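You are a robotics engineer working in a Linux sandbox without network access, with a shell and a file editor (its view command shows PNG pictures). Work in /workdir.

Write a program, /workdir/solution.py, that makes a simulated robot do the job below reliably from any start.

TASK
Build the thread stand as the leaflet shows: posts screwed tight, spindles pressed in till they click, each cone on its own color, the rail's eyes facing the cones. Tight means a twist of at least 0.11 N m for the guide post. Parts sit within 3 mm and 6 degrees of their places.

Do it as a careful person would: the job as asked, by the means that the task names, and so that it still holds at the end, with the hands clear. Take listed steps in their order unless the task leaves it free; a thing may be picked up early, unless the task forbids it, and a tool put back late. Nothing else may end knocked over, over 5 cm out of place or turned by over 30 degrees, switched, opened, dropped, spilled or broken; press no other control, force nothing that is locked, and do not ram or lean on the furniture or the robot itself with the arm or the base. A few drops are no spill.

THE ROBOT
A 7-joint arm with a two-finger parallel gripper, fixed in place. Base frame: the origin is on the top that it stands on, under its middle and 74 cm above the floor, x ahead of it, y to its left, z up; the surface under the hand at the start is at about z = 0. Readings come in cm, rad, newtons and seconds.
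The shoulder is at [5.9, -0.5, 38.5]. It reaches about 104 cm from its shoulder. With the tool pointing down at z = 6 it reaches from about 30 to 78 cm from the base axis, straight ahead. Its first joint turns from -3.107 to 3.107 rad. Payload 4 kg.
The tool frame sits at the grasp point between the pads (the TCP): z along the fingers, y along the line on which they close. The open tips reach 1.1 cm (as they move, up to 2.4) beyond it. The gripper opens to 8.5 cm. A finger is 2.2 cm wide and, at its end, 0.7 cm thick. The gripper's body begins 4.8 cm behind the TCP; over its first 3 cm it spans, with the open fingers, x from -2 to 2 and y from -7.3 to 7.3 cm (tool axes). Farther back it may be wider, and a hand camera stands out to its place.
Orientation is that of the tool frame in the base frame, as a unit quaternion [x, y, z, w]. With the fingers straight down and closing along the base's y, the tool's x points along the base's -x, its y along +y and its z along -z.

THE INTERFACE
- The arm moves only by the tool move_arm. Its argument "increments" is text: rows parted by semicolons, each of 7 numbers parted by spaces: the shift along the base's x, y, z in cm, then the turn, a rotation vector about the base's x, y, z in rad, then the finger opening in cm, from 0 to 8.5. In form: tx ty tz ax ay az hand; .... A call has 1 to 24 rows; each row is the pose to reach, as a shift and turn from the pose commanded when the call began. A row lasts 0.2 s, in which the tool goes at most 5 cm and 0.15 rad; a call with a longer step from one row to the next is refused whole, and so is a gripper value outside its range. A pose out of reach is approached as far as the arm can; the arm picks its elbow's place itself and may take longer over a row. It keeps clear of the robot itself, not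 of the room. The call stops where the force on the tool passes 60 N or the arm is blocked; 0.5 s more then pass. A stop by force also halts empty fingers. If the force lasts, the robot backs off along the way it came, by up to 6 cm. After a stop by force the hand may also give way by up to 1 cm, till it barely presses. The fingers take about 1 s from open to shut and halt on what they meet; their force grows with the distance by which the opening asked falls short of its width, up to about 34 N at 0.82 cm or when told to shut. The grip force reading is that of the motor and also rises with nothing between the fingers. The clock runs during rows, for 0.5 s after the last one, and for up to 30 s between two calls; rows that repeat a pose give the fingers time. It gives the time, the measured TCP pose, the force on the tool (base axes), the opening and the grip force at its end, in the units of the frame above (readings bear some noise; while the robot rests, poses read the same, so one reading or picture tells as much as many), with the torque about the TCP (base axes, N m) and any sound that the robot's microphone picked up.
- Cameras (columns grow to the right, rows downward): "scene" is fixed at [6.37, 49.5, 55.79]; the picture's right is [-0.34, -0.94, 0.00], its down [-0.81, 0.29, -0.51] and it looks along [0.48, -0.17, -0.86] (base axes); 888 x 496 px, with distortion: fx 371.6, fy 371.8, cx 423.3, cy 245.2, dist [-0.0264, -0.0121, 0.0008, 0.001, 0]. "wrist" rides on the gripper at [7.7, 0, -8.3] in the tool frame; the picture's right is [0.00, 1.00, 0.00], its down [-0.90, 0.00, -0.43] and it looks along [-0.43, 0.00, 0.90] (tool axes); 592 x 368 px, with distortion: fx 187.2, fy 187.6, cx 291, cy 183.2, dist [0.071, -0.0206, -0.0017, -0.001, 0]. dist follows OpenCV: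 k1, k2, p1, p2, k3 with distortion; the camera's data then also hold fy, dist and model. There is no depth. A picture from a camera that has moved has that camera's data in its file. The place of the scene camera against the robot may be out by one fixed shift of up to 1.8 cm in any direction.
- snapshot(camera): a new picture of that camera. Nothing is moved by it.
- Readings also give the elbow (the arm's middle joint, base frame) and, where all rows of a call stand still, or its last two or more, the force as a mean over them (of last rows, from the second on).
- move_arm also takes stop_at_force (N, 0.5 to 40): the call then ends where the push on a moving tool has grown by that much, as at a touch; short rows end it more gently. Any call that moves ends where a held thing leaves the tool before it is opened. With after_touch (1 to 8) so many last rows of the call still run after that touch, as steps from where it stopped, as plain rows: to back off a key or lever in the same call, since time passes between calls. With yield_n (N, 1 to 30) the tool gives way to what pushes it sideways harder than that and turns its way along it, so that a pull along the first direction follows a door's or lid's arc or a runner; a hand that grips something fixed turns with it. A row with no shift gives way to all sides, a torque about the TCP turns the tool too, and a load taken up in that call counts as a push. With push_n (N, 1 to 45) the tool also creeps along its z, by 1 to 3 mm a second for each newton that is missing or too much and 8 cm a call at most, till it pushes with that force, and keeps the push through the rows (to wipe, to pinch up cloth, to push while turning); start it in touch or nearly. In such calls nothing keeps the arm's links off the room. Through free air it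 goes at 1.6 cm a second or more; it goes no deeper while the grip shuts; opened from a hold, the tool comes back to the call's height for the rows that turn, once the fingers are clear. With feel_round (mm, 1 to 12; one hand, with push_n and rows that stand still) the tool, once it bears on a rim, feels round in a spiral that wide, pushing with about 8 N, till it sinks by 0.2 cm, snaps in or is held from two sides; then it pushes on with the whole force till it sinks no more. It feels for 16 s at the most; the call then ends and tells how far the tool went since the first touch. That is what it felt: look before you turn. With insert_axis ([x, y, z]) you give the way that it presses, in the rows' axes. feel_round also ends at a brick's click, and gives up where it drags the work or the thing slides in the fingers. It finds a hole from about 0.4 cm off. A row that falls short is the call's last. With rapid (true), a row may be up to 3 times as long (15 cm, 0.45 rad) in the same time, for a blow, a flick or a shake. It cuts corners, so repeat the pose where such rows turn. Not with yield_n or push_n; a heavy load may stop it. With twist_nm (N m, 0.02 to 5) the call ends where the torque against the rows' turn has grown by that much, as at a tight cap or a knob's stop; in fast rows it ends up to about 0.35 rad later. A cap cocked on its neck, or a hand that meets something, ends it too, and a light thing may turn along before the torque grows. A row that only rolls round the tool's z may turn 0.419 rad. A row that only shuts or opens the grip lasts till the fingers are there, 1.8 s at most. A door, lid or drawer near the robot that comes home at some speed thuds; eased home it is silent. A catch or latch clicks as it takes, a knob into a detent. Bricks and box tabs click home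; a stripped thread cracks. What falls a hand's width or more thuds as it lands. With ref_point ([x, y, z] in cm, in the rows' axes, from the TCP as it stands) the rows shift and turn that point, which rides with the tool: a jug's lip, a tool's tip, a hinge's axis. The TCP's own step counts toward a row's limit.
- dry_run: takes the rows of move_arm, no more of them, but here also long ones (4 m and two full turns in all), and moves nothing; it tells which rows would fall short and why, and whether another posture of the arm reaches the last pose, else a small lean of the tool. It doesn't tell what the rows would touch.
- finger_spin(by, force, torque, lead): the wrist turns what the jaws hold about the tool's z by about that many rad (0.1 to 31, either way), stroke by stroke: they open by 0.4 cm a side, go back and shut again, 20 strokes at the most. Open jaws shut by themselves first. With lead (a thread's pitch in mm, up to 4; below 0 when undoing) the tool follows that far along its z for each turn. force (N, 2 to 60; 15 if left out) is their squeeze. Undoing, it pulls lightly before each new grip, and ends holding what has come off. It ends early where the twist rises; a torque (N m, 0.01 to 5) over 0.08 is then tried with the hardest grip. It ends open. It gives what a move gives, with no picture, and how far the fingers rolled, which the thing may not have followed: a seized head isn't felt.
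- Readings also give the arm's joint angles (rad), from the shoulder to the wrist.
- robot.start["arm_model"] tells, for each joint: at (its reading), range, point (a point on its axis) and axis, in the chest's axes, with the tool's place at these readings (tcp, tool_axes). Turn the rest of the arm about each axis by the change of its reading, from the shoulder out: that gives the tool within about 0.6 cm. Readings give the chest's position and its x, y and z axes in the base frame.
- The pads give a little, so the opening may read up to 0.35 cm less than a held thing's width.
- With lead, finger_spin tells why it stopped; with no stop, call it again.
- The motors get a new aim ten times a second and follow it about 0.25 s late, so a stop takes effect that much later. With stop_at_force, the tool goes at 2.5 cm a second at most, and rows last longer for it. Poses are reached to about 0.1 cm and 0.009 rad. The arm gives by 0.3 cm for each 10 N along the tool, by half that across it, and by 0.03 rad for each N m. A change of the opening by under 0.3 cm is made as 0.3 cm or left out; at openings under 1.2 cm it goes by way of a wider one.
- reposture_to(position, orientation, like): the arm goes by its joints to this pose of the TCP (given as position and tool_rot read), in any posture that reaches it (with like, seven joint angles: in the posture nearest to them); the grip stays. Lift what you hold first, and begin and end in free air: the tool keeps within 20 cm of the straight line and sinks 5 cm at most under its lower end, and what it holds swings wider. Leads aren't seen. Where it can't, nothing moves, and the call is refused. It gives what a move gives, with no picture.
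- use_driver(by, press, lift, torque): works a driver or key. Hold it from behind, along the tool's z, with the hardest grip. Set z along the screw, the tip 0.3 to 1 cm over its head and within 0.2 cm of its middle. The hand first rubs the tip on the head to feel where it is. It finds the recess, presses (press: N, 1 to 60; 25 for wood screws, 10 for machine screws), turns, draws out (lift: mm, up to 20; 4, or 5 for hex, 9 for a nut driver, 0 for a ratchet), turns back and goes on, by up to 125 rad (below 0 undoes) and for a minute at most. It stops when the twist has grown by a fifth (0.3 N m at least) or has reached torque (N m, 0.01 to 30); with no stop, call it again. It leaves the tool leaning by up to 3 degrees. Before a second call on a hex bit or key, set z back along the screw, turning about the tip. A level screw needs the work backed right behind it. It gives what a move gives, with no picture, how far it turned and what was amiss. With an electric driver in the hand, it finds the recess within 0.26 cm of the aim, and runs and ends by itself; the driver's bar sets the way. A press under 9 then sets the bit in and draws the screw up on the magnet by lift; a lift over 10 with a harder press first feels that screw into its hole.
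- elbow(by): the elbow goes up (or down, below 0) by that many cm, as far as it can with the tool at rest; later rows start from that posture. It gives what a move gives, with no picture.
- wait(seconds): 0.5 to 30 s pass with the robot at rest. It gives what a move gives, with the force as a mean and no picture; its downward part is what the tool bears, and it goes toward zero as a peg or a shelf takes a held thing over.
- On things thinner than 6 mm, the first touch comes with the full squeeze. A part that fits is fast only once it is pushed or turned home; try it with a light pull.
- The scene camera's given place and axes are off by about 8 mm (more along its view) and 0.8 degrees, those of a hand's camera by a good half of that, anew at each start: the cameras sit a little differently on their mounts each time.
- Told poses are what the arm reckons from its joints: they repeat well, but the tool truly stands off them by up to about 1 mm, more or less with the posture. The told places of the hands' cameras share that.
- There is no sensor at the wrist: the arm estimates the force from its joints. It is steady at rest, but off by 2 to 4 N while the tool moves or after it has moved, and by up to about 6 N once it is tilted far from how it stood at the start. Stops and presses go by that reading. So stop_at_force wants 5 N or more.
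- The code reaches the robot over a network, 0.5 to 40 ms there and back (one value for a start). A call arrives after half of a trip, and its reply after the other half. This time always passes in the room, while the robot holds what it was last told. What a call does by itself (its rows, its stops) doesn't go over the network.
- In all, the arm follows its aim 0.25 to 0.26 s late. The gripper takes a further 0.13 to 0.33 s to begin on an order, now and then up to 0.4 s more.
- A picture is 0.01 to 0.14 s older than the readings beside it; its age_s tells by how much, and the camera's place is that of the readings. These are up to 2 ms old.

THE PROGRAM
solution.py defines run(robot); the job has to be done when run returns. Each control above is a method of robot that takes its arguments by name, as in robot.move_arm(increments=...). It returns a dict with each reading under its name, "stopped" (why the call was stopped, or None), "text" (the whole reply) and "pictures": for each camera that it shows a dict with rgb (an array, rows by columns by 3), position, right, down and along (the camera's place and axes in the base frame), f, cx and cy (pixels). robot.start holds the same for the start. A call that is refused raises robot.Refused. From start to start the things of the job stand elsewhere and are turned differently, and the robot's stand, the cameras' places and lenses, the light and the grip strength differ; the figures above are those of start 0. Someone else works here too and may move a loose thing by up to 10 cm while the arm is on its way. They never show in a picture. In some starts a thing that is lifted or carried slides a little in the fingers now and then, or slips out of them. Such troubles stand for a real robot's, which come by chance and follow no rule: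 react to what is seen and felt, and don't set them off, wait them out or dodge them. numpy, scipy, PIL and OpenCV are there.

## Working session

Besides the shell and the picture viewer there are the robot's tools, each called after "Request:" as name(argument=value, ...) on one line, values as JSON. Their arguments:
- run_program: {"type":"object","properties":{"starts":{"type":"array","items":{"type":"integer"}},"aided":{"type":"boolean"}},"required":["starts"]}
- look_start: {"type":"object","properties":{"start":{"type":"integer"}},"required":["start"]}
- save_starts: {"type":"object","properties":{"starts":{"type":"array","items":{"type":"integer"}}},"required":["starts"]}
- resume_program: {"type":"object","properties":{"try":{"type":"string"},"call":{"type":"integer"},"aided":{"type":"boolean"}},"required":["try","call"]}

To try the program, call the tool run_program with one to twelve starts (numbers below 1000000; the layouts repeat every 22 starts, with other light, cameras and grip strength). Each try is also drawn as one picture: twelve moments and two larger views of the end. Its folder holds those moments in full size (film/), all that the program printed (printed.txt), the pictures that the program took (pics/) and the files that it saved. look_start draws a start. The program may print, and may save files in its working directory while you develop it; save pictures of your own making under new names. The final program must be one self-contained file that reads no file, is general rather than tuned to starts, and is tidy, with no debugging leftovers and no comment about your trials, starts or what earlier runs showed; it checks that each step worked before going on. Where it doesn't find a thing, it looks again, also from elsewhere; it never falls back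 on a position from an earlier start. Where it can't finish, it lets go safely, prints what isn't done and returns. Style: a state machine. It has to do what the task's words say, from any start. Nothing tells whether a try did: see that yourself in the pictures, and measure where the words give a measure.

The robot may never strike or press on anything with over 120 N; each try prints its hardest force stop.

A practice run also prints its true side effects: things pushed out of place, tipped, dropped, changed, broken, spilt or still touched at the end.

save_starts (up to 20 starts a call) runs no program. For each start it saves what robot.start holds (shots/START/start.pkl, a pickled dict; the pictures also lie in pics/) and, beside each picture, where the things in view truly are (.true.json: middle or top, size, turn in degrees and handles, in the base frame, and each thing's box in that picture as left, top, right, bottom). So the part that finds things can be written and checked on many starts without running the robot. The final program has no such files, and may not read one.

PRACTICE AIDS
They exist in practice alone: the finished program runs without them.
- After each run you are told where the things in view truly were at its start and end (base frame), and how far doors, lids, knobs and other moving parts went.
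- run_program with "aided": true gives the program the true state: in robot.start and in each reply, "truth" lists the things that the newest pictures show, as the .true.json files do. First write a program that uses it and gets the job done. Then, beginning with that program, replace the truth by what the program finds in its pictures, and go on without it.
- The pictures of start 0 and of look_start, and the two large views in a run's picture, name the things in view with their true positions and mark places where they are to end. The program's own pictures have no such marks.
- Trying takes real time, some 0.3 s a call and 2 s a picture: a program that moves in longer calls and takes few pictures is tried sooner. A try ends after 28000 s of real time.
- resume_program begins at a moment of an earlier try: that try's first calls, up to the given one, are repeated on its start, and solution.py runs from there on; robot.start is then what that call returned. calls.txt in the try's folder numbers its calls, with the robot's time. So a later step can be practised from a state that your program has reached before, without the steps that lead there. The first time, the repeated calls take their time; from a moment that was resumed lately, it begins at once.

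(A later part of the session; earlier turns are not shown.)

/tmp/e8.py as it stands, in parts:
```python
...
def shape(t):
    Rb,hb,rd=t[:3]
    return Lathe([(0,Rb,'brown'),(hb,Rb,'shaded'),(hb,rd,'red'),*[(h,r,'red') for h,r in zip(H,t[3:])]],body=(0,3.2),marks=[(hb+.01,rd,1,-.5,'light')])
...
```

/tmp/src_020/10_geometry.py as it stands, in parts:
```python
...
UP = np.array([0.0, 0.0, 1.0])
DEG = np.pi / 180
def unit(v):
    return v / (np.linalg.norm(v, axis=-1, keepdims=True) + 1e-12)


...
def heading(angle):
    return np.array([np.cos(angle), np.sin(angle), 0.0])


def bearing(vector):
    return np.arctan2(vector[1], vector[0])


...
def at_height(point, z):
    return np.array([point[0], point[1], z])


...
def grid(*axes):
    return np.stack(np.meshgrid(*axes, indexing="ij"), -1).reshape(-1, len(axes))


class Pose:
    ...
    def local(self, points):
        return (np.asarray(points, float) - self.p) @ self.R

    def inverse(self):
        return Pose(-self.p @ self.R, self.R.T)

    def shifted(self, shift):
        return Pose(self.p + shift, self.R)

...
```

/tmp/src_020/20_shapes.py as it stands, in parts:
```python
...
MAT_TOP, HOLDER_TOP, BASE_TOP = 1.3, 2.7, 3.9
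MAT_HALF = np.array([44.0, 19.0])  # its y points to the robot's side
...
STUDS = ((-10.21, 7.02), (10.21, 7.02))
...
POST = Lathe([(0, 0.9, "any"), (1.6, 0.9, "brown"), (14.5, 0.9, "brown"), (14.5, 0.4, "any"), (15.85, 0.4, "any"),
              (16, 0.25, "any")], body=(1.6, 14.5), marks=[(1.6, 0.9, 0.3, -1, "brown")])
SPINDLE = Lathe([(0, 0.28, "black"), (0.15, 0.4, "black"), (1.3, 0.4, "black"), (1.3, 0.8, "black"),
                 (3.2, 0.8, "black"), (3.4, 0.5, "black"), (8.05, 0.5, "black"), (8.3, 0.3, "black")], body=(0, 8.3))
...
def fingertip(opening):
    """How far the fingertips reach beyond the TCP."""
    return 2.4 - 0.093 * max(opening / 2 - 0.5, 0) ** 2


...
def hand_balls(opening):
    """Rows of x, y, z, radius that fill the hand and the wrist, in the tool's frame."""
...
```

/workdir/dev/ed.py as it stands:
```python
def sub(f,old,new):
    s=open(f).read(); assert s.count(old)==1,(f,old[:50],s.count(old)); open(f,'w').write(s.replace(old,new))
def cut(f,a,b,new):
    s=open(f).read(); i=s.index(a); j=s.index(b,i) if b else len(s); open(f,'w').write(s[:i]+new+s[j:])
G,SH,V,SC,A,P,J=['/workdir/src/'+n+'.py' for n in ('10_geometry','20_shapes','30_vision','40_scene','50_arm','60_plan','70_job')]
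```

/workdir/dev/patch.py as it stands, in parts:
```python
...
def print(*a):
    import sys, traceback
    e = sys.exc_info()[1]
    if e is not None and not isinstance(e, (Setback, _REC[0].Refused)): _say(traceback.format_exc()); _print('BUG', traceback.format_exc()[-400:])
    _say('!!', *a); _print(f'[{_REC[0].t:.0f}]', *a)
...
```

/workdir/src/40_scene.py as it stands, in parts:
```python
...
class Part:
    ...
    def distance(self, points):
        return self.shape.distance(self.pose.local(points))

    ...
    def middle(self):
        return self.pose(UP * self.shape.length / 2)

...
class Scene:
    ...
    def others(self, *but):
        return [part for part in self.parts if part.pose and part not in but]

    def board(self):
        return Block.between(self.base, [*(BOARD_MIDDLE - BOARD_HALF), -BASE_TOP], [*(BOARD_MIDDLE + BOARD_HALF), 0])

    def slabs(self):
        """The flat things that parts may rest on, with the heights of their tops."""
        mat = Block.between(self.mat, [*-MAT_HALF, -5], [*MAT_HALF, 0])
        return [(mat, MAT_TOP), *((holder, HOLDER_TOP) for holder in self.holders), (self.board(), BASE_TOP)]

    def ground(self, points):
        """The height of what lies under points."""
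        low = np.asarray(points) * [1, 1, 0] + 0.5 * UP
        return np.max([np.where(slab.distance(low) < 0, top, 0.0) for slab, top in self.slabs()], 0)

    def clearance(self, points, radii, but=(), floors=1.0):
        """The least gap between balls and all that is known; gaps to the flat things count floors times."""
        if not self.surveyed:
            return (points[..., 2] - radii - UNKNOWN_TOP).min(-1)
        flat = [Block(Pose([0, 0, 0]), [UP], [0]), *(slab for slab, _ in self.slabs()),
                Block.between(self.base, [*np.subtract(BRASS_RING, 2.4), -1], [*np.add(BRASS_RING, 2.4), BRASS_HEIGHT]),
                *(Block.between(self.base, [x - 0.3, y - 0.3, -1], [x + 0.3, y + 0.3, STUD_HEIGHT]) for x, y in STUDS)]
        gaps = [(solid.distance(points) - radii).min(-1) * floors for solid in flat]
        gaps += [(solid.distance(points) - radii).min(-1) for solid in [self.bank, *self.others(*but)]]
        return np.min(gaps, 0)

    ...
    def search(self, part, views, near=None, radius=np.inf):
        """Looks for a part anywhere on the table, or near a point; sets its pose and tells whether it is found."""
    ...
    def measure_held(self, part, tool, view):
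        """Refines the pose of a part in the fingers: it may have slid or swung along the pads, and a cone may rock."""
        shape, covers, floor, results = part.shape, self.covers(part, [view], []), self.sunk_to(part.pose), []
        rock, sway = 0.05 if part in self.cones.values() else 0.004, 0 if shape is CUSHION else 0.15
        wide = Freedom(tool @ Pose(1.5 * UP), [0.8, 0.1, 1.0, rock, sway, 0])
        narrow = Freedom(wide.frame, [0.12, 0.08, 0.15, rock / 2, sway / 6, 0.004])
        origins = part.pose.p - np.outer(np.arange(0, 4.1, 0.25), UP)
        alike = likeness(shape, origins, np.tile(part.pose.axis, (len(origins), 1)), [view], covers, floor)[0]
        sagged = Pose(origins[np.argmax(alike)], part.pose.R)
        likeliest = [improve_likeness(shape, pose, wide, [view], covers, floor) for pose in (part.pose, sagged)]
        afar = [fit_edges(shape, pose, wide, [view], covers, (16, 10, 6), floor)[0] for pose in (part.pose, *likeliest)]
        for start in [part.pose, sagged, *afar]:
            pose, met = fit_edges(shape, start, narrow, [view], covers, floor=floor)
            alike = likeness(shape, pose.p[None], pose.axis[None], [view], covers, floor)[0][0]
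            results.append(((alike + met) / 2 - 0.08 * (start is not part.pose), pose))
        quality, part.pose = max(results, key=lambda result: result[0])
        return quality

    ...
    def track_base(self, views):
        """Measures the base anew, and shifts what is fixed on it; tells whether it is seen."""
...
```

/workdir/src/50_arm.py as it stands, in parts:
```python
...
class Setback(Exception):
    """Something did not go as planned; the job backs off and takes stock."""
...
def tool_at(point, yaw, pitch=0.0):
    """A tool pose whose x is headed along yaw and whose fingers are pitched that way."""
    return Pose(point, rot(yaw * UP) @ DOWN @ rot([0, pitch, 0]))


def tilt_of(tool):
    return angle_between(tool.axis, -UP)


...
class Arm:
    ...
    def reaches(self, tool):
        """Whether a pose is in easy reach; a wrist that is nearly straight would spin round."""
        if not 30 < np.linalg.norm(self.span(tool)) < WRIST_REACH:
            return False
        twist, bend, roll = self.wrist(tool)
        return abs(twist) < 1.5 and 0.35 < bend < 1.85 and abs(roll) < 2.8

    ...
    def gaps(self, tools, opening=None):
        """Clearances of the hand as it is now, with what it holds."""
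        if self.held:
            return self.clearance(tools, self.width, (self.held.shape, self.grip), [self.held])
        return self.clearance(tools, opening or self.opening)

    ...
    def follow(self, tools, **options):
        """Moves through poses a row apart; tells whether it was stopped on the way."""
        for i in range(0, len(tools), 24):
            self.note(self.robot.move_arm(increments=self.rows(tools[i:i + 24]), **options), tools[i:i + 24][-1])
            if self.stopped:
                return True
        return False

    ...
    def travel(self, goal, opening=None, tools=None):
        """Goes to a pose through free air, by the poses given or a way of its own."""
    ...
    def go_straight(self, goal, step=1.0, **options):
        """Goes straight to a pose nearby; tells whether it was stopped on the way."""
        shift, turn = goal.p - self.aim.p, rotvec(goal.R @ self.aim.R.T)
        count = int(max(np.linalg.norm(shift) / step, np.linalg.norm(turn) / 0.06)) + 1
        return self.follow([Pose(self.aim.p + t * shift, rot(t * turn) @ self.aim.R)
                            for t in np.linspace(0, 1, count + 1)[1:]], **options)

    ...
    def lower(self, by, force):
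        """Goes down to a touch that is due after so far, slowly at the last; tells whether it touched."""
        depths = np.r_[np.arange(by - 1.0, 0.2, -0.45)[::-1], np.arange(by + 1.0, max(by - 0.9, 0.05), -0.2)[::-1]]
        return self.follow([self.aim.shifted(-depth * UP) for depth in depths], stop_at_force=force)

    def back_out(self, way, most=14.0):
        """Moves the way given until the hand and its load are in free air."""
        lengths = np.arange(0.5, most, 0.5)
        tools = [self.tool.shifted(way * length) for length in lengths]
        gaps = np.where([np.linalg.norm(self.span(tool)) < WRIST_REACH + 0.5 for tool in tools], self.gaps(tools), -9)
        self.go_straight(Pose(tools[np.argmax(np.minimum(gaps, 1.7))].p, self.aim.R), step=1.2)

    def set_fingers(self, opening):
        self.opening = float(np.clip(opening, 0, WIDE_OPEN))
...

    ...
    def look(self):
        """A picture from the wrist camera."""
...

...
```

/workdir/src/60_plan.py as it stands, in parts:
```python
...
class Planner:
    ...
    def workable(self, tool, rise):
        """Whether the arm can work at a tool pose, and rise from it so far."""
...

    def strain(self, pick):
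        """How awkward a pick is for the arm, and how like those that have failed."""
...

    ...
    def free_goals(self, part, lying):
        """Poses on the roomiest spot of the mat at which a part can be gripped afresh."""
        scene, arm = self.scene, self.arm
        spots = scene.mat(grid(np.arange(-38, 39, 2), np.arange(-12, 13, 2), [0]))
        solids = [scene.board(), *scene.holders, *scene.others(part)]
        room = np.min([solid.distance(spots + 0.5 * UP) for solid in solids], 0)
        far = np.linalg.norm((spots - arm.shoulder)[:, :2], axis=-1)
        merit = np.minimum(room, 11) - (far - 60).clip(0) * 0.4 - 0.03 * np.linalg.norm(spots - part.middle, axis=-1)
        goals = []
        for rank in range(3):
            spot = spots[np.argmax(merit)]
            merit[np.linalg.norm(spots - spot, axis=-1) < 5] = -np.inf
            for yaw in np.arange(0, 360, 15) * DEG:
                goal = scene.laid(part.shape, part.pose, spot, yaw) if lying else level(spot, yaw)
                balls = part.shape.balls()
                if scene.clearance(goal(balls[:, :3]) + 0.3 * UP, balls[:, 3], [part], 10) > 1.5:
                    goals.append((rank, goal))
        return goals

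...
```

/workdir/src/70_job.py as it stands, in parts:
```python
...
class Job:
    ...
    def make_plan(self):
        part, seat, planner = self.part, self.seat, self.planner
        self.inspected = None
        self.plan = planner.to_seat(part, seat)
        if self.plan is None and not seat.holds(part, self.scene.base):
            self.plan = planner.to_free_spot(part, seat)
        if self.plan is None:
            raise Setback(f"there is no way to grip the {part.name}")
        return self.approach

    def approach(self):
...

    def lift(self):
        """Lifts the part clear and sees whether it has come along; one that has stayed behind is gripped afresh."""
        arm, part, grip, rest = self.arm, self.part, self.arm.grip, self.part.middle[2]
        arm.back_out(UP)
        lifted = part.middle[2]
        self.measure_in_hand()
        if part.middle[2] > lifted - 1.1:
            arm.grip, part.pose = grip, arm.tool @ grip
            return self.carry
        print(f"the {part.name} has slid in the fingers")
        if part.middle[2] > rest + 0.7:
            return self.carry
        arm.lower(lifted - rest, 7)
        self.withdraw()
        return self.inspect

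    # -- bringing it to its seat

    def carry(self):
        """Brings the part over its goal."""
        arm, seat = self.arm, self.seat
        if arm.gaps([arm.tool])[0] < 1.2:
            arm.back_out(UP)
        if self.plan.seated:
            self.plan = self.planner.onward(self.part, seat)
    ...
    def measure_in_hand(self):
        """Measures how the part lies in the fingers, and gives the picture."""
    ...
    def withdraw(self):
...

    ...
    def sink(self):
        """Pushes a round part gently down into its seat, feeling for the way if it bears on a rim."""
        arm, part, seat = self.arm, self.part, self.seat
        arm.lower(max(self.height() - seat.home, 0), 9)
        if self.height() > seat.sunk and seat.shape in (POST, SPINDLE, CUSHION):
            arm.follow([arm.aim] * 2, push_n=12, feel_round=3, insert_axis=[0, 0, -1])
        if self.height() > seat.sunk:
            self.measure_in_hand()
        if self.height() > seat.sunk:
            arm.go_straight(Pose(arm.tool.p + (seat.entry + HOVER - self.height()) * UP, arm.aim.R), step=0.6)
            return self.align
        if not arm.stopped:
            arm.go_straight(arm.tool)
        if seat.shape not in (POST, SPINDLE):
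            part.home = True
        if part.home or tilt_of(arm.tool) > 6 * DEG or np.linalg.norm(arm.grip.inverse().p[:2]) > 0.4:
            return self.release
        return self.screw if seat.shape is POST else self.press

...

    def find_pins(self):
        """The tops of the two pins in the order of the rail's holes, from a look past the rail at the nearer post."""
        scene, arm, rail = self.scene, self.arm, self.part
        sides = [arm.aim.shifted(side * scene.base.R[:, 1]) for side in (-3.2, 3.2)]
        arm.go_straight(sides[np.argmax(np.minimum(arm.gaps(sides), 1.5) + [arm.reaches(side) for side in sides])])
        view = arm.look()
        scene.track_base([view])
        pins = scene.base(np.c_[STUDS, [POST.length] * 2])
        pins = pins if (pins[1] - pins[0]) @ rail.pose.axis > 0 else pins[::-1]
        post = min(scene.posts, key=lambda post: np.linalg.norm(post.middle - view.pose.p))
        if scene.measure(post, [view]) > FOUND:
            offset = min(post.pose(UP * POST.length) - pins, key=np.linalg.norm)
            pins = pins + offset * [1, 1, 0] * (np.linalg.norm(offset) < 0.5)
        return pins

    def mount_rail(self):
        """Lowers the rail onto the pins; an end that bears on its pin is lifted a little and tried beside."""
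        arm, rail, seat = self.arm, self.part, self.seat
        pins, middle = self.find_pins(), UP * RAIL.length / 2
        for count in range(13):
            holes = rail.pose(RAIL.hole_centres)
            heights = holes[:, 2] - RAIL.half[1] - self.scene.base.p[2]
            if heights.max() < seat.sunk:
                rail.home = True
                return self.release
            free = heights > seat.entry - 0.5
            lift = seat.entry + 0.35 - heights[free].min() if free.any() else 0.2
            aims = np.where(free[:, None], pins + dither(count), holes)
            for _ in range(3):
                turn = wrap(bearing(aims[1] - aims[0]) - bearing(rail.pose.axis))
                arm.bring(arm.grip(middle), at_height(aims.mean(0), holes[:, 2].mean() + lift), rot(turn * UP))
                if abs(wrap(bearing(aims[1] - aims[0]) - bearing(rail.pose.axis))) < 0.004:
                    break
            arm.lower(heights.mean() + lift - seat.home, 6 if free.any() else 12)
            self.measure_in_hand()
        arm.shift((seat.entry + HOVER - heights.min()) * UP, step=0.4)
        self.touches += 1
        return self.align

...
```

```bash
cd /workdir && cat dev/lib.py dev/ends.py dev/calls.py; cat /tmp/h4.py; cat runs/021_start44/trace.txt | tail -60
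```

```text
import sys,time,glob,pickle,json; sys.path.insert(0,'/workdir/dev')
for _f in sorted(glob.glob('/workdir/src/*.py')): exec(compile(open(_f).read(),_f,'exec'))
np.set_printoptions(suppress=True,precision=3,linewidth=200)
PAL=dict(mat=(120,130,150),wood=(230,190,130),carpet=(170,140,150),white=(255,255,255),pink=(255,0,200),yellow=(255,255,0),blue=(0,0,255),teal=(0,220,200),black=(0,0,0),brown=(110,50,0),red=(255,0,0))
def seg(v):
    im=sum(v.shares[k].astype(np.float32)[...,None]*PAL[k] for k in PAL)+np.maximum(1-sum(v.shares[k].astype(np.float32) for k in PAL),0)[...,None]*[0,255,0]
    im[v.hand>0]=im[v.hand>0]*.5+[0,60,0]; return im
def mont(f,ims,cols=3,sc=1):
    ims=[cv2.resize(np.clip(i,0,255).astype(np.uint8),None,fx=sc,fy=sc,interpolation=cv2.INTER_AREA if sc<1 else cv2.INTER_CUBIC) for i in ims]
    h=max(i.shape[0] for i in ims); w=max(i.shape[1] for i in ims); ims=[np.pad(i,((0,h-i.shape[0]),(0,w-i.shape[1]),(0,0))) for i in ims]
    while len(ims)%cols: ims.append(ims[0]*0)
    cv2.imwrite(f,np.vstack([np.hstack(ims[i:i+cols]) for i in range(0,len(ims),cols)])[:,:,::-1])
def mkview(vv,mount=np.zeros(6)):
    l=vv['last']; return View(vv['pic'],mount,Pose(l['position'],Rotation.from_quat(l['tool_rot']).as_matrix()),l['grip_width'])
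def truth_of(d):
    T={}
    for vv in d['views']+[d['start']]:
        for t in vv['truth']: T[t['name'],tuple(t['centre'])]=t
    return list(T.values())
def rgb(v): return v.light**(1/2.2)*255
def overlay(v,shape,pose,sc=4,pad=14,cover=None,floor=-9):
    pts=shape.edges(pose.local(v.pose.p))[0]; px,ok=v.project(pose(pts))
    if ok.sum()<3: return np.zeros((8,8,3))
    lo=np.maximum(px[ok].min(0)-pad,0).astype(int); hi=(px[ok].max(0)+pad).astype(int)
    im=cv2.resize(rgb(v)[lo[1]:hi[1],lo[0]:hi[0]],None,fx=sc,fy=sc,interpolation=cv2.INTER_CUBIC).clip(0,255).astype(np.uint8)
    for q in px[ok]: cv2.circle(im,tuple(((q-lo+.5)*sc).astype(int)),1,(0,255,0),-1)
    for q in v.find_edges(shape,pose,v.hand if cover is None else cover,2,floor)[1]: cv2.circle(im,tuple(((q-lo+.5)*sc).astype(int)),1,(255,0,0),-1)
    return im
def load_scene(s):
    from d0 import DS
    cal=pickle.load(open('/workdir/dev/cal.pkl','rb')); d=DS[s]
    S=Scene(); S.mount=cal[s][0]; S.base=level(cal[s][1],cal[s][2]); vs=[mkview(v,S.mount) for v in d['views']]
    S.learn_colour(vs[:3]); [S.classify(v) for v in vs]
    S.mat,a=search_mat(vs[:4],S.base(np.r_[BOARD_MIDDLE,0])); S.bank=search_bank(vs,S.mat)
    return S,vs,truth_of(d)
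def load_log(run):
    L=pickle.load(open(f'/workdir/runs/{run}/log.pkl','rb')); return L
def pose_of(r): return Pose(r['position'],Rotation.from_quat(r['tool_rot']).as_matrix())
def log_view(L,n,mount,cam='wrist'):
    p=dict(L[n][2]['pictures'][cam]); p['rgb']=cv2.imdecode(p['rgb'],1)
    k=n
    while not (isinstance(L[k][2],dict) and 'position' in L[k][2]): k-=1
    return View(p,mount,pose_of(L[k][2]),L[k][2]['grip_width']) if cam=='wrist' else View(p,np.zeros(6))
class Run:
    """pictures of a try, by call number"""
    def __init__(s,run):
        s.d=f'/workdir/runs/{run}'; s.calls={int(l.split()[0]):(float(l.split()[1]),l.split()[3]) for l in open(s.d+'/calls.txt') if l.split()[0].isdigit()}
        files=sorted(glob.glob(s.d+'/pics/*.png'),key=lambda f:int(f.split('/')[-1].split('_')[0]))[2:]
        s.files=dict(zip([n for n,c in s.calls.items() if c[1]=='snapshot'],files))
        s.start=int(run.split('start')[1]); s.L=None
        import os
        if os.path.exists(s.d+'/log.pkl'): s.L=pickle.load(open(s.d+'/log.pkl','rb')); st=s.L[0][2]
        else: st=pickle.load(open(f'/workdir/shots/{s.start}/start.pkl','rb'))
        w=st['pictures']['wrist']; u,_,vt=np.linalg.svd(np.column_stack([w['right'],w['down'],w['along']]))
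        s.cam=pose_of(st).inverse()@Pose(w['position'],u@vt); s.S=None
    def pic(s,n):
        p=json.load(open(s.files[n][:-4]+'.json')); p['rgb']=cv2.imread(s.files[n])[:,:,::-1]; return p
    def reply(s,n):
        while not (isinstance(s.L[n][2],dict) and 'position' in s.L[n][2]): n-=1
        return s.L[n][2]
    def view(s,n,opening=8.5):
        p=s.pic(n); u,_,vt=np.linalg.svd(np.column_stack([p['right'],p['down'],p['along']]))
        tool=Pose(p['position'],u@vt)@s.cam.inverse()
        if s.L: tool,opening=pose_of(s.reply(n)),s.reply(n)['grip_width']
        v=View(p,s.S.mount if s.S else np.zeros(6),tool,opening)
        if s.S and s.S.mat_colour is not None: s.S.classify(v)
        return v
    def near(s,t0,t1=None): return [n for n in s.files if t0<=s.calls[n][0]<=(t1 or t0+1)]
    def scene(s):
        import os
        S=s.S=Scene(); ns=[n for n in s.files if 'wrist' in s.files[n]][:10]; vs=[s.view(n) for n in ns]; f=s.d+'/scene.pkl'
        if os.path.exists(f):
            d=pickle.load(open(f,'rb')); S.mount,S.mat_colour=d['mount'],d['mc']; S.base,S.mat=Pose(*d['base']),Pose(*d['mat']); S.bank=Bank(S.mat,*d['bank'])
            for p,q in zip(S.parts,d['parts']): p.pose=Pose(*q)
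        else:
            S.base=search_base(vs[:1],vs[0].pose([0,0,40]),35)[0]; S.learn_colour(vs[:6]); [S.classify(v) for v in vs]
            S.mount,S.base,m=calibrate(vs,S.base); S.mat=search_mat(vs[:6],S.base([*BOARD_MIDDLE,0]))[0]; S.bank=search_bank(vs[:6],S.mat)
            for p in S.parts: S.search(p,vs[:6])
            pickle.dump(dict(mount=S.mount,mc=S.mat_colour,base=(S.base.p,S.base.R),mat=(S.mat.p,S.mat.R),bank=(S.bank.stations,S.bank.clear),parts=[(p.pose.p,p.pose.R) for p in S.parts]),open(f,'wb'))
        S.add_holder(S.posts); S.add_holder(S.spindles); S.surveyed=True
        return S
    def build(s,k):
        """puts the first k parts in their seats"""
        S=s.S
        for seat,p in list(zip(seats_of(S),[*S.posts,*S.spindles,*S.cones.values(),S.cushion,S.rail]))[:k]:
            z={POST:0,SPINDLE:-1.25}.get(p.shape,seat.home); pt=S.base([*seat.place,z])
            p.pose=rail_at(pt,S.base.yaw-np.pi/2) if p.shape is RAIL else Pose(pt); p.home=p.done=True
    def sheet(s,ns,f='/workdir/v/a.png',cols=3,sc=.72):
        ims=[]
        for n in ns:
            im=s.pic(n)['rgb'].copy(); cv2.putText(im,f'#{n} t={s.calls[n][0]:.0f}',(5,22),0,.7,(255,255,0),2); ims.append(im)
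        mont(f,ims,cols,sc)
"""true end places of the parts against the base: python3 dev/ends.py 019"""
import sys,glob,pickle,numpy as np
np.set_printoptions(suppress=True,precision=2,linewidth=200)
for d in sorted(glob.glob(f'/workdir/runs/{sys.argv[1]}_start*')):
    L=pickle.load(open(d+'/log.pkl','rb'))
    T=[l[2]['truth'] for l in L if l[0]=='snapshot'][-2:]
    T={(t['name'],tuple(t['centre'])):t for tt in T for t in tt}.values()
    posts=[np.array(t['centre']) for t in T if t['name']=='guide post']
    b=[t for t in T if 'base' in t['name']][0]
    cush=[np.array(t['centre']) for t in T if 'pincu' in t['name']][0]
    posts.sort(key=lambda p:-np.linalg.norm(p-cush)); x=(posts[-1]-posts[0])[:2]; x/=np.linalg.norm(x); y=np.array([-x[1],x[0]])
    o=(posts[0]+posts[-1])[:2]/2-7.02*y
    loc=lambda t:np.r_[(np.array(t['centre'][:2])-o)@np.array([x,y]).T,t['centre'][2]]
    out=[]
    for t in sorted(T,key=lambda t:(t['name'],loc(t)[0])):
        p=loc(t)
        if t['name'] in('quilting cone','cone spindle'): p[0]-=8.21*round(p[0]/8.21)
        elif 'pincu' in t['name']: p[:2]-=[16.15,.5]
        elif 'rail' in t['name']: p[1]-=7.02-1.05
        elif 'post' in t['name']: out.append(f"post z{p[2]}"); continue
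        else: continue
        out.append(f"{t['name'].split()[-1][:4]} {p[0]:+.2f} {p[1]:+.2f} z{p[2]:.1f} t{t['tilt']}")
    print(d.split('/')[-1],' | '.join(out))
"""python3 dev/calls.py RUN first last name..."""
import sys,pickle
L=pickle.load(open(f'/workdir/runs/{sys.argv[1]}/log.pkl','rb'))
last={}
for n in range(int(sys.argv[2]),int(sys.argv[3])+1):
    name,kw,r=L[n]
    if name=='dry_run' or isinstance(r,str): continue
    o={k[:6]:v for k,v in kw.items() if k!='increments'}
    if name!='snapshot': print(n,name,o,len(kw.get('increments','').split(';')),'t',r['time_s'],r['position'],'F',r['contact_force'],'w',r['grip_width'],(r['stopped'] or '')[:110],r.get('heard') or '')
    else: print(n,'snap')
    now={}
    for t in r.get('truth') or []:
        if any(k in t['name'] for k in sys.argv[4:]):
            key=(t['name'],tuple(t['centre']),t['yaw'],t['tilt']); now[key]=1
            if key not in last: print('        ',*key)
    last.update(now)
exec(open('/workdir/dev/cases.py').read())
ims=[]
for run,n in (('021_start44',291),('021_start44',452)):
    c=case(run,n,'measure'); S,p,(v,)=setup(c); ims.append(rgb(v)); ims.append(overlay(v,p.shape,p.pose,sc=3,pad=20,cover=S.covers(p,[v])[0])); print(S.measure(p,[v]))
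    ims.append(overlay(v,p.shape,p.pose,sc=3,pad=20,cover=S.covers(p,[v])[0]))
mont('/workdir/v/a.png',ims,3,.8)
   held #408 q=0.86 slid [-0.03  0.01 -0.04] [ 0.   -0.01 -0.06] at [35.04 46.34 20.46] err [ 0.14 -0.06 -0.14] tilt 90.5/0 yaw 143.1/-37.0
   #412 move_a {'stop_a': 6} [38.71, 44.97, 22.4] F [1.3, 0.7, -0.3] w 2.39 stopped in row 3: the force on the tool changed by as much a  
   held #413 q=0.85 slid [0.04 0.03 0.01] [0.   0.02 0.06] at [35.03 46.41 20.45] err [ 0.13  0.01 -0.15] tilt 90.6/0 yaw 143.7/-36.0
   #416 move_a {'stop_a': 6} [38.69, 44.85, 22.4] F [0.6, 1.6, -0.4] w 2.39 stopped in row 3: the force on the tool changed by as much a  
   held #417 q=0.86 slid [-0.02 -0.03 -0.01] [ 0.   -0.09 -0.08] at [35.02 46.26 20.46] err [ 0.12 -0.04 -0.14] tilt 90.7/0 yaw 143.6/-36.0
   #419 move_a {'stop_a': 6} [38.74, 44.97, 22.39] F [0.1, -0.7, -1.7] w 2.39 stopped in row 3: the force on the tool changed by as much a  
   held #420 q=0.85 slid [-0.01 -0.01 -0.01] [0.   0.12 0.01] at [35.09 46.4  20.45] err [ 0.09 -0.   -0.15] tilt 90.7/0 yaw 143.2/-37.0
   #422 move_a {'stop_a': 6} [38.68, 44.92, 22.38] F [0.0, 0.1, 0.0] w 2.39 stopped in row 3: the force on the tool changed by as much a  
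   held #423 q=0.86 slid [0.02 0.01 0.01] [ 0.    0.   -0.03] at [35.01 46.34 20.43] err [ 0.11 -0.06 -0.17] tilt 90.7/0 yaw 143.7/-36.0
   #425 move_a {'stop_a': 6} [38.81, 44.85, 22.39] F [1.7, -0.7, -0.7] w 2.39 stopped in row 3: the force on the tool changed by as much a  
   held #426 q=0.86 slid [0.01 0.03 0.01] [-0.   -0.15  0.05] at [35.16 46.32 20.44] err [ 0.06  0.02 -0.16] tilt 90.7/0 yaw 143.4/-37.0
   #428 move_a {'stop_a': 6} [38.67, 44.98, 22.39] F [0.5, -1.0, 0.0] w 2.39 stopped in row 3: the force on the tool changed by as much a  
   held #429 q=0.86 slid [ 0.   -0.01  0.  ] [ 0.   -0.11 -0.02] at [35.   46.44 20.45] err [ 0.1  -0.06 -0.15] tilt 90.7/0 yaw 143.4/-37.0
   #431 move_a {'stop_a': 6} [38.71, 44.83, 22.39] F [0.7, -1.1, 0.1] w 2.39 stopped in row 4: the force on the tool changed by as much a  
   held #432 q=0.86 slid [-0.03 -0.03  0.01] [-0.    0.02  0.01] at [35.05 46.25 20.44] err [ 0.05 -0.05 -0.16] tilt 90.7/0 yaw 143.4/-37.0
   #434 move_a {'stop_a': 6} [38.8, 44.89, 22.37] F [-0.3, 1.0, -1.1] w 2.39 stopped in row 3: the force on the tool changed by as much a  
   held #435 q=0.85 slid [ 0.03  0.03 -0.03] [-0.    0.03 -0.01] at [35.14 46.35 20.43] err [ 0.04 -0.05 -0.17] tilt 90.8/0 yaw 143.4/-37.0
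   #437 move_a {'stop_a': 6} [38.59, 45.03, 22.35] F [0.1, 0.6, 0.2] w 2.39 stopped in row 3: the force on the tool changed by as much a  
   held #438 q=0.85 slid [-0.03 -0.02 -0.  ] [-0.    0.01  0.01] at [34.95 46.46 20.42] err [ 0.05 -0.04 -0.18] tilt 90.7/0 yaw 143.4/-37.0
   #440 move_a {'stop_a': 6} [38.82, 44.74, 22.36] F [0.4, -1.3, 1.0] w 2.39 stopped in row 3: the force on the tool changed by as much a  
   held #441 q=0.84 slid [ 0.01  0.01 -0.01] [ 0.   -0.04  0.  ] at [35.17 46.18 20.44] err [ 0.07 -0.02 -0.16] tilt 90.7/0 yaw 143.4/-37.0
   #443 move_a {'stop_a': 6} [38.72, 45.07, 22.36] F [0.5, 0.2, 0.1] w 2.39 stopped in row 3: the force on the tool changed by as much a  
   held #444 q=0.86 slid [ 0.   -0.01 -0.02] [ 0.    0.15 -0.02] at [35.07 46.5  20.45] err [ 0.07  0.   -0.15] tilt 90.6/0 yaw 143.4/-37.0
   #447 move_a {'stop_a': 6} [38.58, 44.83, 22.35] F [2.1, 0.1, 0.7] w 2.39 stopped in row 3: the force on the tool changed by as much a  
   held #448 q=0.86 slid [0.02 0.01 0.01] [ 0.   -0.1   0.04] at [34.91 46.28 20.43] err [ 0.11 -0.02 -0.17] tilt 90.7/0 yaw 143.3/-37.0
== align #449 t=823 rail q=[-0.7  1.3  0.5  1.2  1.2]
   held #450 q=0.85 slid [ 0.   -0.01  0.01] [-0.    0.2   0.02] at [34.88 46.24 22.46] err [ 0.08 -0.06 -0.14] tilt 90.6/0 yaw 143.3/-37.0
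   base True [31.31 41.96  3.85] -36.62 [ 0.05 -0.1  -0.05]
== mount_rail #450 t=823 rail q=[-0.7  1.3  0.5  1.2  1.2]
== find_pins #450 t=823 rail q=[-0.7  1.3  0.5  1.2  1.2]
   base True [31.36 41.96  3.85] -36.61 [ 0.1  -0.1  -0.05]
   measure #452 guide post q=0.56 at [27.35 53.64 11.9 ] err [ 0.15 -0.06 -0.  ] tilt 0.2/0
   #454 move_a {'stop_a': 6} [38.58, 45.27, 20.83] F [0.5, -0.4, -0.8] w 2.39 stopped in row 11: the force on the tool changed by as much   
   held #455 q=0.82 slid [ 0.02  0.01 -0.1 ] [-0.    0.04  0.03] at [34.9  46.74 19.01] err [ 0.1   0.04 -0.09] tilt 90.5/0 yaw 143.3/-37.0
== release #455 t=829 rail q=[-0.7  1.4  0.6  1.1  1.2]
== verify #458 t=832 rail q=[-0.7  1.3  0.5  1.2  1.2]
   base True [31.32 41.97  3.85] -36.59 [ 0.06 -0.09 -0.05]
   measure #458 rail q=0.80 at [34.87 46.74 18.97] err [ 0.07 -0.06 -0.13] tilt 90.4/0 yaw 143.4/-37.0
   seated True off [ 0.01 -0.02]
== choose #458 t=832 rail q=[-0.7  1.3  0.5  1.2  1.2]
== accept #458 t=832 rail q=[-0.7  1.3  0.5  1.2  1.2]
== choose #458 t=832 rail q=[-0.7  1.3  0.5  1.2  1.2]
== check_all #458 t=832 rail q=[-0.7  1.3  0.5  1.2  1.2]
   base True [31.35 41.93  3.85] -36.59 [ 0.09 -0.13 -0.05]
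   measure #465 guide post q=0.69 at [27.33 53.67 11.89] err [ 0.13 -0.03 -0.01] tilt 0.2/0
   seated True off [-0.01  0.01]
   measure #465 guide post q=0.73 at [43.44 41.54 11.9 ] err [-0.16 -0.06  0.  ] tilt 0.2/0
   seated True off [-0.27 -0.12]
   measure #465 pink cone q=0.78 at [24.61 46.77  8.58] err [ 0.11 -0.03 -0.02] tilt 0.1/0
   seated True off [-0.09 -0.13]
   measure #465 yellow cone q=0.77 at [31.34 41.86  8.59] err [ 0.04 -0.04 -0.01] tilt 0.0/0
   seated True off [ 0.03 -0.06]
   measure #465 blue cone q=0.80 at [37.94 36.99  8.62] err [ 0.04 -0.11  0.02] tilt 0.0/0
   seated True off [ 0.02 -0.04]
   measure #465 pincushion q=0.72 at [44.6  32.65  5.95] err [ 0.1  -0.15 -0.05] tilt 0.0/0
   seated True off [ 0.02 -0.05]
   measure #465 rail q=0.90 at [34.92 46.69 18.97] err [ 0.12 -0.11 -0.13] tilt 90.2/0 yaw 143.3/-37.0
   seated True off [ 0.03 -0.02]
== finish #465 t=837 rail q=[-0.8  1.5  0.7  1.2  1.3]
!! The thread stand is built.
```

```bash
cd /workdir && cat > /tmp/r1.py <<'E'
import glob,re
for f in sorted(glob.glob('/workdir/runs/0[12][0189]_start*/trace.txt')):
    t=open(f).read().split('\n')
    if not any('find_pins' in l for l in t): continue
    out=[]
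    for i,l in enumerate(t):
        if l.startswith('== find_pins'):
            n=0
            for m in t[i+1:]:
                if m.startswith('=='): break
                n+='stop_a' in m
            q=[m for m in t[i+1:i+4] if 'measure' in m]
            b0=[m for m in t[i-4:i] if ' base ' in m]; b1=[m for m in t[i+1:i+4] if ' base ' in m]
            e=lambda m:re.findall(r'\[[^\]]*\]',m)[-1] if m else ''
            h=[m for m in t[i-4:i] if ' held ' in m]
            out.append(f"n={n} base {e(b0[-1]) if b0 else ''}->{e(b1[0]) if b1 else ''} rail {e(h[-1]) if h else ''} post {re.search('q=....',q[0]).group(0) if q else ''} {e(q[0]) if q else ''}")
    print(f.split('/')[-2],*out,sep='\n    ' if len(out)>1 else ' ')
E
python3 /tmp/r1.py
```

```text
018_start0 n=1 base [-0.19 -0.02 -0.1 ]->[-0.2  -0.09 -0.1 ] rail [-0.24 -0.04 -0.17] post q=0.23 [-0.11 -0.28  0.  ]
018_start15 n=1 base [ 0.17  0.02 -0.02]->[ 0.16  0.02 -0.01] rail [ 0.12 -0.09 -0.1 ] post q=-0.0 [ 0.26  0.2  -0.62]
018_start17 n=1 base [-0.05  0.07 -0.01]->[-0.09  0.08 -0.  ] rail [-0.05  0.08 -0.1 ] post q=0.00 [-0.11  0.12  0.  ]
018_start6 n=1 base [ 0.08  0.15 -0.  ]->[ 0.06  0.17 -0.  ] rail [ 0.02  0.07 -0.02] post q=0.00 [0.09 0.08 0.  ]
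019_start1 n=1 base [ 0.04 -0.06 -0.03]->[ 0.06 -0.03 -0.03] rail [ 0.01 -0.04 -0.07] post q=0.53 [0.08 0.   0.  ]
019_start10 n=1 base [ 0.03 -0.02 -0.01]->[-0.01 -0.02 -0.01] rail [ 0.07  0.07 -0.12] post q=0.49 [-0.03 -0.05  0.  ]
019_start11 n=1 base [-0.12  0.1  -0.  ]->[-0.1   0.09 -0.  ] rail [-0.1   0.11 -0.15] post q=0.00 [-0.12  0.03  0.  ]
019_start12 n=1 base [ 0.18 -0.06 -0.05]->[ 0.18 -0.05 -0.05] rail [ 0.1  -0.04 -0.08] post q=0.13 [ 0.18 -0.1   0.  ]
019_start13 n=1 base [-0.07  0.12 -0.06]->[-0.07  0.12 -0.06] rail [ 0.02  0.05 -0.21] post q=0.00 [-0.11  0.05  0.  ]
019_start2 n=1 base [-0.13 -0.18 -0.14]->[-0.15 -0.14 -0.14] rail [-0.14 -0.07 -0.21] post q=0.31 [-0.2   0.01 -0.  ]
019_start3 n=1 base [-0.06 -0.09 -0.05]->[-0.06 -0.09 -0.05] rail [-0.05 -0.06 -0.11] post q=0.00 [-0.02 -0.14  0.  ]
019_start4 n=1 base [-0.12 -0.02  0.04]->[-0.09 -0.04  0.04] rail [-0.1  -0.02 -0.06] post q=0.00 [-0.09 -0.02  0.  ]
019_start5 n=1 base [ 0.09  0.08 -0.02]->[ 0.14  0.1  -0.02] rail [ 0.16  0.04 -0.1 ] post q=0.43 [ 0.12 -0.11  0.  ]
019_start7 n=1 base [ 0.   -0.11 -0.02]->[-0.02 -0.12 -0.02] rail [ 0.07 -0.18 -0.04] post q=0.23 [-0.11 -0.07  0.  ]
019_start8 n=1 base [-0.01 -0.03  0.03]->[0.01 0.   0.03] rail [ 0.06 -0.01 -0.1 ] post q=0.10 [-0.13  0.09  0.  ]
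019_start9 n=1 base [ 0.09  0.06 -0.06]->[ 0.1   0.07 -0.06] rail [-0.    0.07 -0.14] post q=0.36 [ 0.11  0.03 -0.  ]
020_start44 n=1 base [ 0.07 -0.08 -0.03]->[ 0.04 -0.13 -0.03] rail [ 0.02 -0.02 -0.14] post q=0.26 [ 0.12 -0.35 -0.  ]
020_start45 n=1 base [-0.01  0.05  0.  ]->[0.03 0.07 0.  ] rail [-0.04  0.08 -0.18] post q=0.41 [0.02 0.04 0.  ]
020_start49 n=1 base [ 0.02 -0.11 -0.09]->[ 0.05 -0.09 -0.09] rail [-0.09 -0.13 -0.12] post q=0.19 [-0.01 -0.16  0.  ]
020_start50 n=1 base [ 0.01  0.13 -0.08]->[ 0.02  0.09 -0.08] rail [-0.03  0.09 -0.11] post q=0.40 [-0.43  0.09 -0.  ]
020_start58 n=1 base [-0.06 -0.13  0.01]->[-0.06 -0.11  0.01] rail [-0.01  0.03 -0.04] post q=0.00 [-0.01 -0.    0.  ]
020_start59 n=2 base [-0.03  0.   -0.07]->[-0.04 -0.02 -0.07] rail [-0.14  0.1  -0.16] post q=0.34 [-0.   0.1 -0. ]
020_start60 n=1 base [-0.04  0.09 -0.03]->[-0.01  0.09 -0.03] rail [-0.    0.06 -0.09] post q=0.40 [-0.13  0.15  0.  ]
020_start61 n=1 base [-0.03  0.03 -0.03]->[ 0.    0.03 -0.03] rail [ 0.08  0.13 -0.13] post q=0.18 [-0.08  0.07  0.  ]
020_start62 n=1 base [-0.01 -0.12 -0.05]->[-0.   -0.15 -0.05] rail [ 0.02  0.03 -0.14] post q=0.59 [-0.   -0.07  0.  ]
020_start63 n=1 base [-0.03 -0.16 -0.1 ]->[ 0.12 -0.1  -0.1 ] rail [ 0.15 -0.13 -0.24] post q=0.00 [ 0.11 -0.02  0.  ]
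020_start64 n=1 base [-0.05  0.04 -0.  ]->[-0.04  0.09 -0.  ] rail [-0.13  0.1  -0.08] post q=0.00 [-0.04  0.18  0.  ]
020_start65 n=1 base [-0.13  0.11 -0.05]->[-0.11  0.11 -0.05] rail [-0.06  0.1  -0.09] post q=0.54 [0.02 0.13 0.  ]
021_start1 n=1 base [-0.01 -0.05 -0.02]->[ 0.   -0.05 -0.02] rail [ 0.06 -0.01 -0.07] post q=0.47 [ 0.09 -0.04  0.  ]
021_start13 n=3 base [-0.02  0.06 -0.06]->[-0.03  0.04 -0.06] rail [ 0.11 -0.09 -0.16] post q=0.00 [-0.01  0.09  0.  ]
021_start44
    n=13 base [ 0.08 -0.09 -0.05]->[ 0.08 -0.1  -0.05] rail [ 0.14 -0.01 -0.14] post q=0.47 [ 0.24 -0.39 -0.  ]
    n=13 base [ 0.07 -0.12 -0.05]->[ 0.08 -0.1  -0.05] rail [ 0.08 -0.05 -0.14] post q=0.50 [ 0.25 -0.44  0.  ]
    n=13 base [ 0.07 -0.09 -0.05]->[ 0.09 -0.1  -0.05] rail [ 0.04 -0.01 -0.14] post q=0.47 [ 0.26 -0.43  0.  ]
    n=1 base [ 0.05 -0.1  -0.05]->[ 0.1  -0.1  -0.05] rail [ 0.08 -0.06 -0.14] post q=0.56 [ 0.15 -0.06 -0.  ]
021_start45 n=1 base [-0.07  0.08  0.04]->[-0.05  0.1   0.04] rail [-0.11  0.08 -0.1 ] post q=0.00 [-0.02  0.07  0.  ]
021_start5
    n=13 base [ 0.13  0.07 -0.04]->[ 0.15  0.11 -0.04] rail [ 0.12 -0.01 -0.03] post q=0.65 [ 0.07  0.26 -0.  ]
    n=8 base [ 0.16  0.1  -0.04]->[ 0.15  0.06 -0.04] rail [ 0.12  0.02 -0.01] post q=0.69 [0.05 0.16 0.  ]
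021_start50 n=1 base [ 0.05  0.13 -0.07]->[ 0.03  0.14 -0.07] rail [-0.03  0.08 -0.01] post q=0.54 [-0.26  0.11 -0.  ]
021_start59 n=1 base [ 0.02 -0.01 -0.09]->[ 0.02 -0.03 -0.09] rail [-0.05 -0.03 -0.1 ] post q=0.42 [-0.02  0.1  -0.  ]
021_start62 n=1 base [-0.04 -0.05 -0.04]->[ 0.1   0.02 -0.04] rail [ 0.08 -0.07 -0.1 ] post q=0.27 [0.07 0.01 0.  ]
021_start65 n=1 base [-0.07  0.11 -0.05]->[-0.07  0.11 -0.05] rail [ 0.04  0.08 -0.08] post q=0.49 [0.03 0.04 0.  ]
021_start7 n=1 base [ 0.01 -0.15  0.02]->[ 0.01 -0.15  0.02] rail [ 0.08 -0.21 -0.12] post q=0.15 [-0.05 -0.11  0.  ]
```

```bash
cd /workdir && cp -r src /tmp/src_021 && cat > /tmp/e1.py <<'E'
exec(open('/workdir/dev/ed.py').read())
# rail: pins from the base alone
cut(J,'    def find_pins(self):','    def mount_rail(self):','''    def find_pins(self):
        """The tops of the two pins in the order of the rail's holes, from a look past the rail at the base."""
        scene, arm = self.scene, self.arm
        sides = [arm.aim.shifted(side * scene.base.R[:, 1]) for side in (-3.2, 3.2)]
        arm.go_straight(sides[np.argmax(np.minimum(arm.gaps(sides), 1.5) + [arm.reaches(side) for side in sides])])
        scene.track_base([arm.look()])
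        pins = scene.base(np.c_[STUDS, [POST.length] * 2])
        return pins if (pins[1] - pins[0]) @ self.part.pose.axis > 0 else pins[::-1]

''')
cut(J,'    def lift(self):','    # -- bringing it to its seat','''    def lift(self):
        """Lifts the part clear and sees whether it has come along; a squat one that has not is gripped afresh."""
        arm, part, grip, rest = self.arm, self.part, self.arm.grip, self.part.middle[2]
        arm.back_out(UP)
        lifted = part.middle[2]
        self.measure_in_hand()
        sag = lifted - part.middle[2]
        if sag > 1.1:
            print(f"the {part.name} has slid in the fingers")
        if sag <= 1.1 or part.shape in (POST, SPINDLE):
            part.pose = (arm.tool @ grip).shifted(-sag * (sag > 1.1) * UP)
            arm.grip = arm.tool.inverse() @ part.pose
        elif lifted - sag < rest + 0.7:
            arm.lower(lifted - rest, 7)
            self.withdraw()
            return self.inspect
        return self.carry

''')
sub(J,'''        if part.home or tilt_of(arm.tool) > 6 * DEG or np.linalg.norm(arm.grip.inverse().p[:2]) > 0.4:
            return self.release''','''        hold = arm.grip.inverse().p
        if part.home or tilt_of(arm.tool) > 6 * DEG or np.linalg.norm(hold[:2]) > 0.4 or hold[2] > POST.body[1]:
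            return self.release''')
sub(SC,'np.arange(0, 4.1, 0.25)','np.arange(-2, 4.1, 0.25)')
E
cat dev/ed.py; python3 /tmp/e1.py; grep -n "arange(-2, 4.1" src/*; cat /tmp/rp1.txt /tmp/rp2.txt; cat /tmp/h3.py; cat dev/slides.py
```

```text
def sub(f,old,new):
    s=open(f).read(); assert s.count(old)==1,(f,old[:50],s.count(old)); open(f,'w').write(s.replace(old,new))
def cut(f,a,b,new):
    s=open(f).read(); i=s.index(a); j=s.index(b,i) if b else len(s); open(f,'w').write(s[:i]+new+s[j:])
G,SH,V,SC,A,P,J=['/workdir/src/'+n+'.py' for n in ('10_geometry','20_shapes','30_vision','40_scene','50_arm','60_plan','70_job')]
src/40_scene.py:216:        origins = part.pose.p - np.outer(np.arange(-2, 4.1, 0.25), UP)
exec(open('/workdir/dev/cases.py').read())
def errs(c,p):
    t=truth(c,p); tilt=angle_between(p.pose.axis,UP)/DEG
    if p.shape is RAIL: tilt=np.arccos(abs(p.pose.R[2,1]))/DEG
    return np.r_[tool.R.T@(centre(p)-t['centre']-bias(c)),tilt-t['tilt']]
E={}
for run in sys.argv[1:]:
    for c in cases(run):
        if c['kind']=='measure_held' and not(run=='018_start5' and 90<c['n']<200):
            S,p,(v,)=setup(c); tool=v.tool; e0=errs(c,p); t0=time.time(); q=S.measure_held(p,v.tool,v); dt=time.time()-t0; e1=errs(c,p)
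            E.setdefault(p.name.split()[-1],[]).append(np.r_[e0,e1,dt])
            if np.abs(e0[:3]).max()>.3 or np.abs(e1[:3]).max()>.25 or max(abs(e0[3]),abs(e1[3]))>1.5: print(run,c['n'],c['caller'][:5],p.name,'prior',e0.round(2),'fit',e1.round(2),f'{q:.2f} was {c["result"]:.2f}')
for k,e in E.items(): e=np.array(e); print(k,len(e),'median prior',np.median(np.abs(e[:,:4]),0),'fit',np.median(np.abs(e[:,4:]),0),'rms',np.sqrt((e[:,4:]**2).mean(0)))
"""python3 dev/slides.py RUN...: how held parts truly moved in the fingers"""
import sys,pickle,glob,numpy as np
from scipy.spatial.transform import Rotation
np.set_printoptions(suppress=True,precision=1)
tot=0
for d in sorted(sum((glob.glob(f'/workdir/runs/{r}_start*') for r in sys.argv[1:]),[])):
    try: L=pickle.load(open(d+'/log.pkl','rb'))
    except Exception: continue
    held=None; k=0
    for n,(name,kw,r) in enumerate(L):
        if name!='move_arm' or isinstance(r,str):
            if name=='finger_spin': held=None
            continue
        op=float(kw['increments'].split(';')[-1].split()[-1]); R=Rotation.from_quat(r['tool_rot']).as_matrix(); p=np.array(r['position'])
        T=[t for t in r.get('truth') or [] if any(s in t['name'] for s in('post','spindle','cone','pincushion','rail')) and 'holder' not in t['name']]
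        if op>0: held=None; continue
        if held is None:
            if r['grip_width']<.3 or not T: continue
            t=min(T,key=lambda t:np.linalg.norm(p-t['centre'])); held=t['name']; last=R.T@(t['centre']-p); c=np.array(t['centre']); k=0; w=r['grip_width']; lp=p; tot+=1; lt=t['tilt']; continue
        k+=1; T=[t for t in T if t['name']==held]
        if not T: continue
        t=min(T,key=lambda t:np.linalg.norm(p+R@last-t['centre'])); now=R.T@(t['centre']-p)
        if np.linalg.norm(now-last)>.55 or r['grip_width']<.3:
            print(d.split('/')[-1],f'#{n} k={k}',held.split()[-1],'slid',R@(now-last),'moved',p-lp,'w',w,r['grip_width'],'tilt',lt,t['tilt'],'F',r['contact_force'],list(kw)[1:],(r['stopped'] or '')[:20])
        last=now; w=r['grip_width']; lp=p; lt=t['tilt']
        if w<.3: held=None
print(tot,'grips')
```

```bash
cd /workdir && cat > /tmp/e2.py <<'E'
exec(open('/workdir/dev/ed.py').read())
sub(SC,'''    def clearance(self, points, radii, but=(), floors=1.0):''','''    def room(self, points, floor, but):
        """How far points are from the things that rise over a floor, but for one part."""
        walls = [self.bank, *self.others(but), *(slab for slab, top in self.slabs() if top > floor)]
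        return np.min([wall.distance(points) for wall in walls], 0)

    def clearance(self, points, radii, but=(), floors=1.0):''')
sub(P,'''        solids = [scene.board(), *scene.holders, *scene.others(part)]
        room = np.min([solid.distance(spots + 0.5 * UP) for solid in solids], 0)
''','''        room = scene.room(spots + 0.5 * UP, MAT_TOP, part)
''')
open(P,'a').write('''
    def shoves(self, part):
        """Yields (cost, end, shift) for pushes at an end of a lying part that it is free to follow."""
        scene, balls = self.scene, part.shape.balls()
        ends = part.pose(np.outer([0, part.shape.length], UP))
        for end in ends:
            for veer, length in grid(np.arange(-30, 31, 15) * DEG, [4, 7, 11, 16]):
                shift = length * heading(bearing(part.middle - end) + veer)
                way = part.pose(balls[:, :3]) + np.linspace(0, 1, 12)[:, None, None] * shift
                gaps = scene.room(way, scene.ground(ends).min(), part) - balls[:, 3]
                outside = (np.abs(scene.mat.local(ends + shift)[:, :2]) - MAT_HALF + 4).clip(0).max()
                far = max(np.linalg.norm((part.middle + shift - self.arm.shoulder)[:2]) - 65, 0)
                if gaps.min() > min(gaps[0].min(), 0) - 0.1:
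                    yield 0.1 * length + 0.5 * (outside + far) - 2 * gaps[-1].clip(max=3).mean(), end, shift

    def stroke(self, part):
        """The tool's first and last pose as the shut fingers push a hemmed-in part into the open; or None."""
        arm, scene, hand, choices = self.arm, self.scene, hand_balls(0), []
        for cost, end, shift in self.shoves(part):
            way = unit(shift)
            for aside, turn, pitch in grid([-0.6, 0, 0.6], np.arange(0, 360, 90) * DEG, np.arange(-28, 29, 14) * DEG):
                tip = at_height(end, max(end[2] - 0.7, scene.ground(end) + 0.25) + 1.1 * abs(np.sin(pitch)))
                tip += aside * np.cross(UP, way) - (2 + 0.5 * part.shape.r.max()) * way
                first = tool_at(tip, bearing(way) + turn, pitch) @ Pose(-fingertip(0) * UP)
                last = first.shifted(shift + way)
                if self.workable(first, 4) and self.workable(last, 4):
                    choices.append((cost + abs(aside) + 3 * abs(pitch) + self.strain(first), len(choices), first, last))
        floor, best = scene.ground(part.pose(np.outer([0, part.shape.length], UP))).min(), (np.inf, None)
        for cost, _, first, last in sorted(choices):
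            if cost >= best[0]:
                break
            down = [first.shifted(rise * UP) for rise in (0, 2, 4)]
            tools = down + [first.shifted(share * (last.p - first.p)) for share in np.linspace(0.1, 1, 10)]
            points = np.array([tool(hand[:, :3]) for tool in tools])
            gap = min((scene.room(points, floor, part) - hand[:, 3]).min(), (part.distance(points[:3]) - hand[:, 3]).min())
            if gap > 0.1 and cost + 4 * max(0.7 - gap, 0) < best[0]:
                best = cost + 4 * max(0.7 - gap, 0), (first, last)
        return best[1]
''')
sub(J,'''        if self.plan is None:
            raise Setback(f"there is no way to grip the {part.name}")
        return self.approach
''','''        return self.approach if self.plan else self.shove

    def shove(self):
        """Pushes a part that lies too near something to be gripped out into the open."""
        arm, part = self.arm, self.part
        stroke = None if part.upright else self.planner.stroke(part)
        if stroke is None:
            raise Setback(f"there is no way to grip the {part.name}")
        first, last = stroke
        self.planner.failed.append(first)
        arm.set_fingers(0)
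        arm.travel(first.shifted(4 * UP))
        if arm.go_straight(first, step=0.5, stop_at_force=10):
            raise Setback(f"the hand met something on its way to the {part.name}")
        arm.go_straight(last, step=0.5, stop_at_force=10)
        way = unit(last.p - first.p)
        part.pose = part.pose.shifted(max((arm.tool.p - first.p) @ way - 1, 0) * way)
        arm.shift(-0.5 * way)
        arm.back_out(UP)
        return self.inspect
''')
E
python3 /tmp/e2.py; cat /tmp/rp1.txt /tmp/rp2.txt; ls runs/021_*/cases.pkl; grep -n "no way" runs/021_*/trace.txt | head -20
```

```text
runs/021_start44/cases.pkl
runs/021_start45/cases.pkl
runs/021_start5/cases.pkl
runs/021_start50/cases.pkl
runs/021_start60/cases.pkl
runs/021_start65/cases.pkl
runs/021_start7/cases.pkl
runs/021_start8/cases.pkl
runs/021_start60/trace.txt:76:!! make_plan: there is no way to grip the guide post
runs/021_start60/trace.txt:85:!! make_plan: there is no way to grip the guide post
runs/021_start60/trace.txt:94:!! make_plan: there is no way to grip the guide post
runs/021_start60/trace.txt:103:!! make_plan: there is no way to grip the guide post
runs/021_start60/trace.txt:112:!! make_plan: there is no way to grip the guide post
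runs/021_start60/trace.txt:121:!! make_plan: there is no way to grip the guide post
runs/021_start60/trace.txt:130:!! make_plan: there is no way to grip the guide post
runs/021_start60/trace.txt:139:!! make_plan: there is no way to grip the guide post
runs/021_start60/trace.txt:148:!! make_plan: there is no way to grip the guide post
runs/021_start60/trace.txt:157:!! make_plan: there is no way to grip the guide post
runs/021_start60/trace.txt:166:!! make_plan: there is no way to grip the guide post
runs/021_start60/trace.txt:175:!! make_plan: there is no way to grip the guide post
runs/021_start60/trace.txt:184:!! make_plan: there is no way to grip the guide post
runs/021_start8/trace.txt:186:!! make_plan: there is no way to grip the spindle
runs/021_start8/trace.txt:267:!! make_plan: there is no way to grip the spindle
runs/021_start8/trace.txt:276:!! make_plan: there is no way to grip the spindle
runs/021_start8/trace.txt:285:!! make_plan: there is no way to grip the spindle
runs/021_start8/trace.txt:294:!! make_plan: there is no way to grip the spindle
runs/021_start8/trace.txt:303:!! make_plan: there is no way to grip the spindle
runs/021_start8/trace.txt:312:!! make_plan: there is no way to grip the spindle
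```

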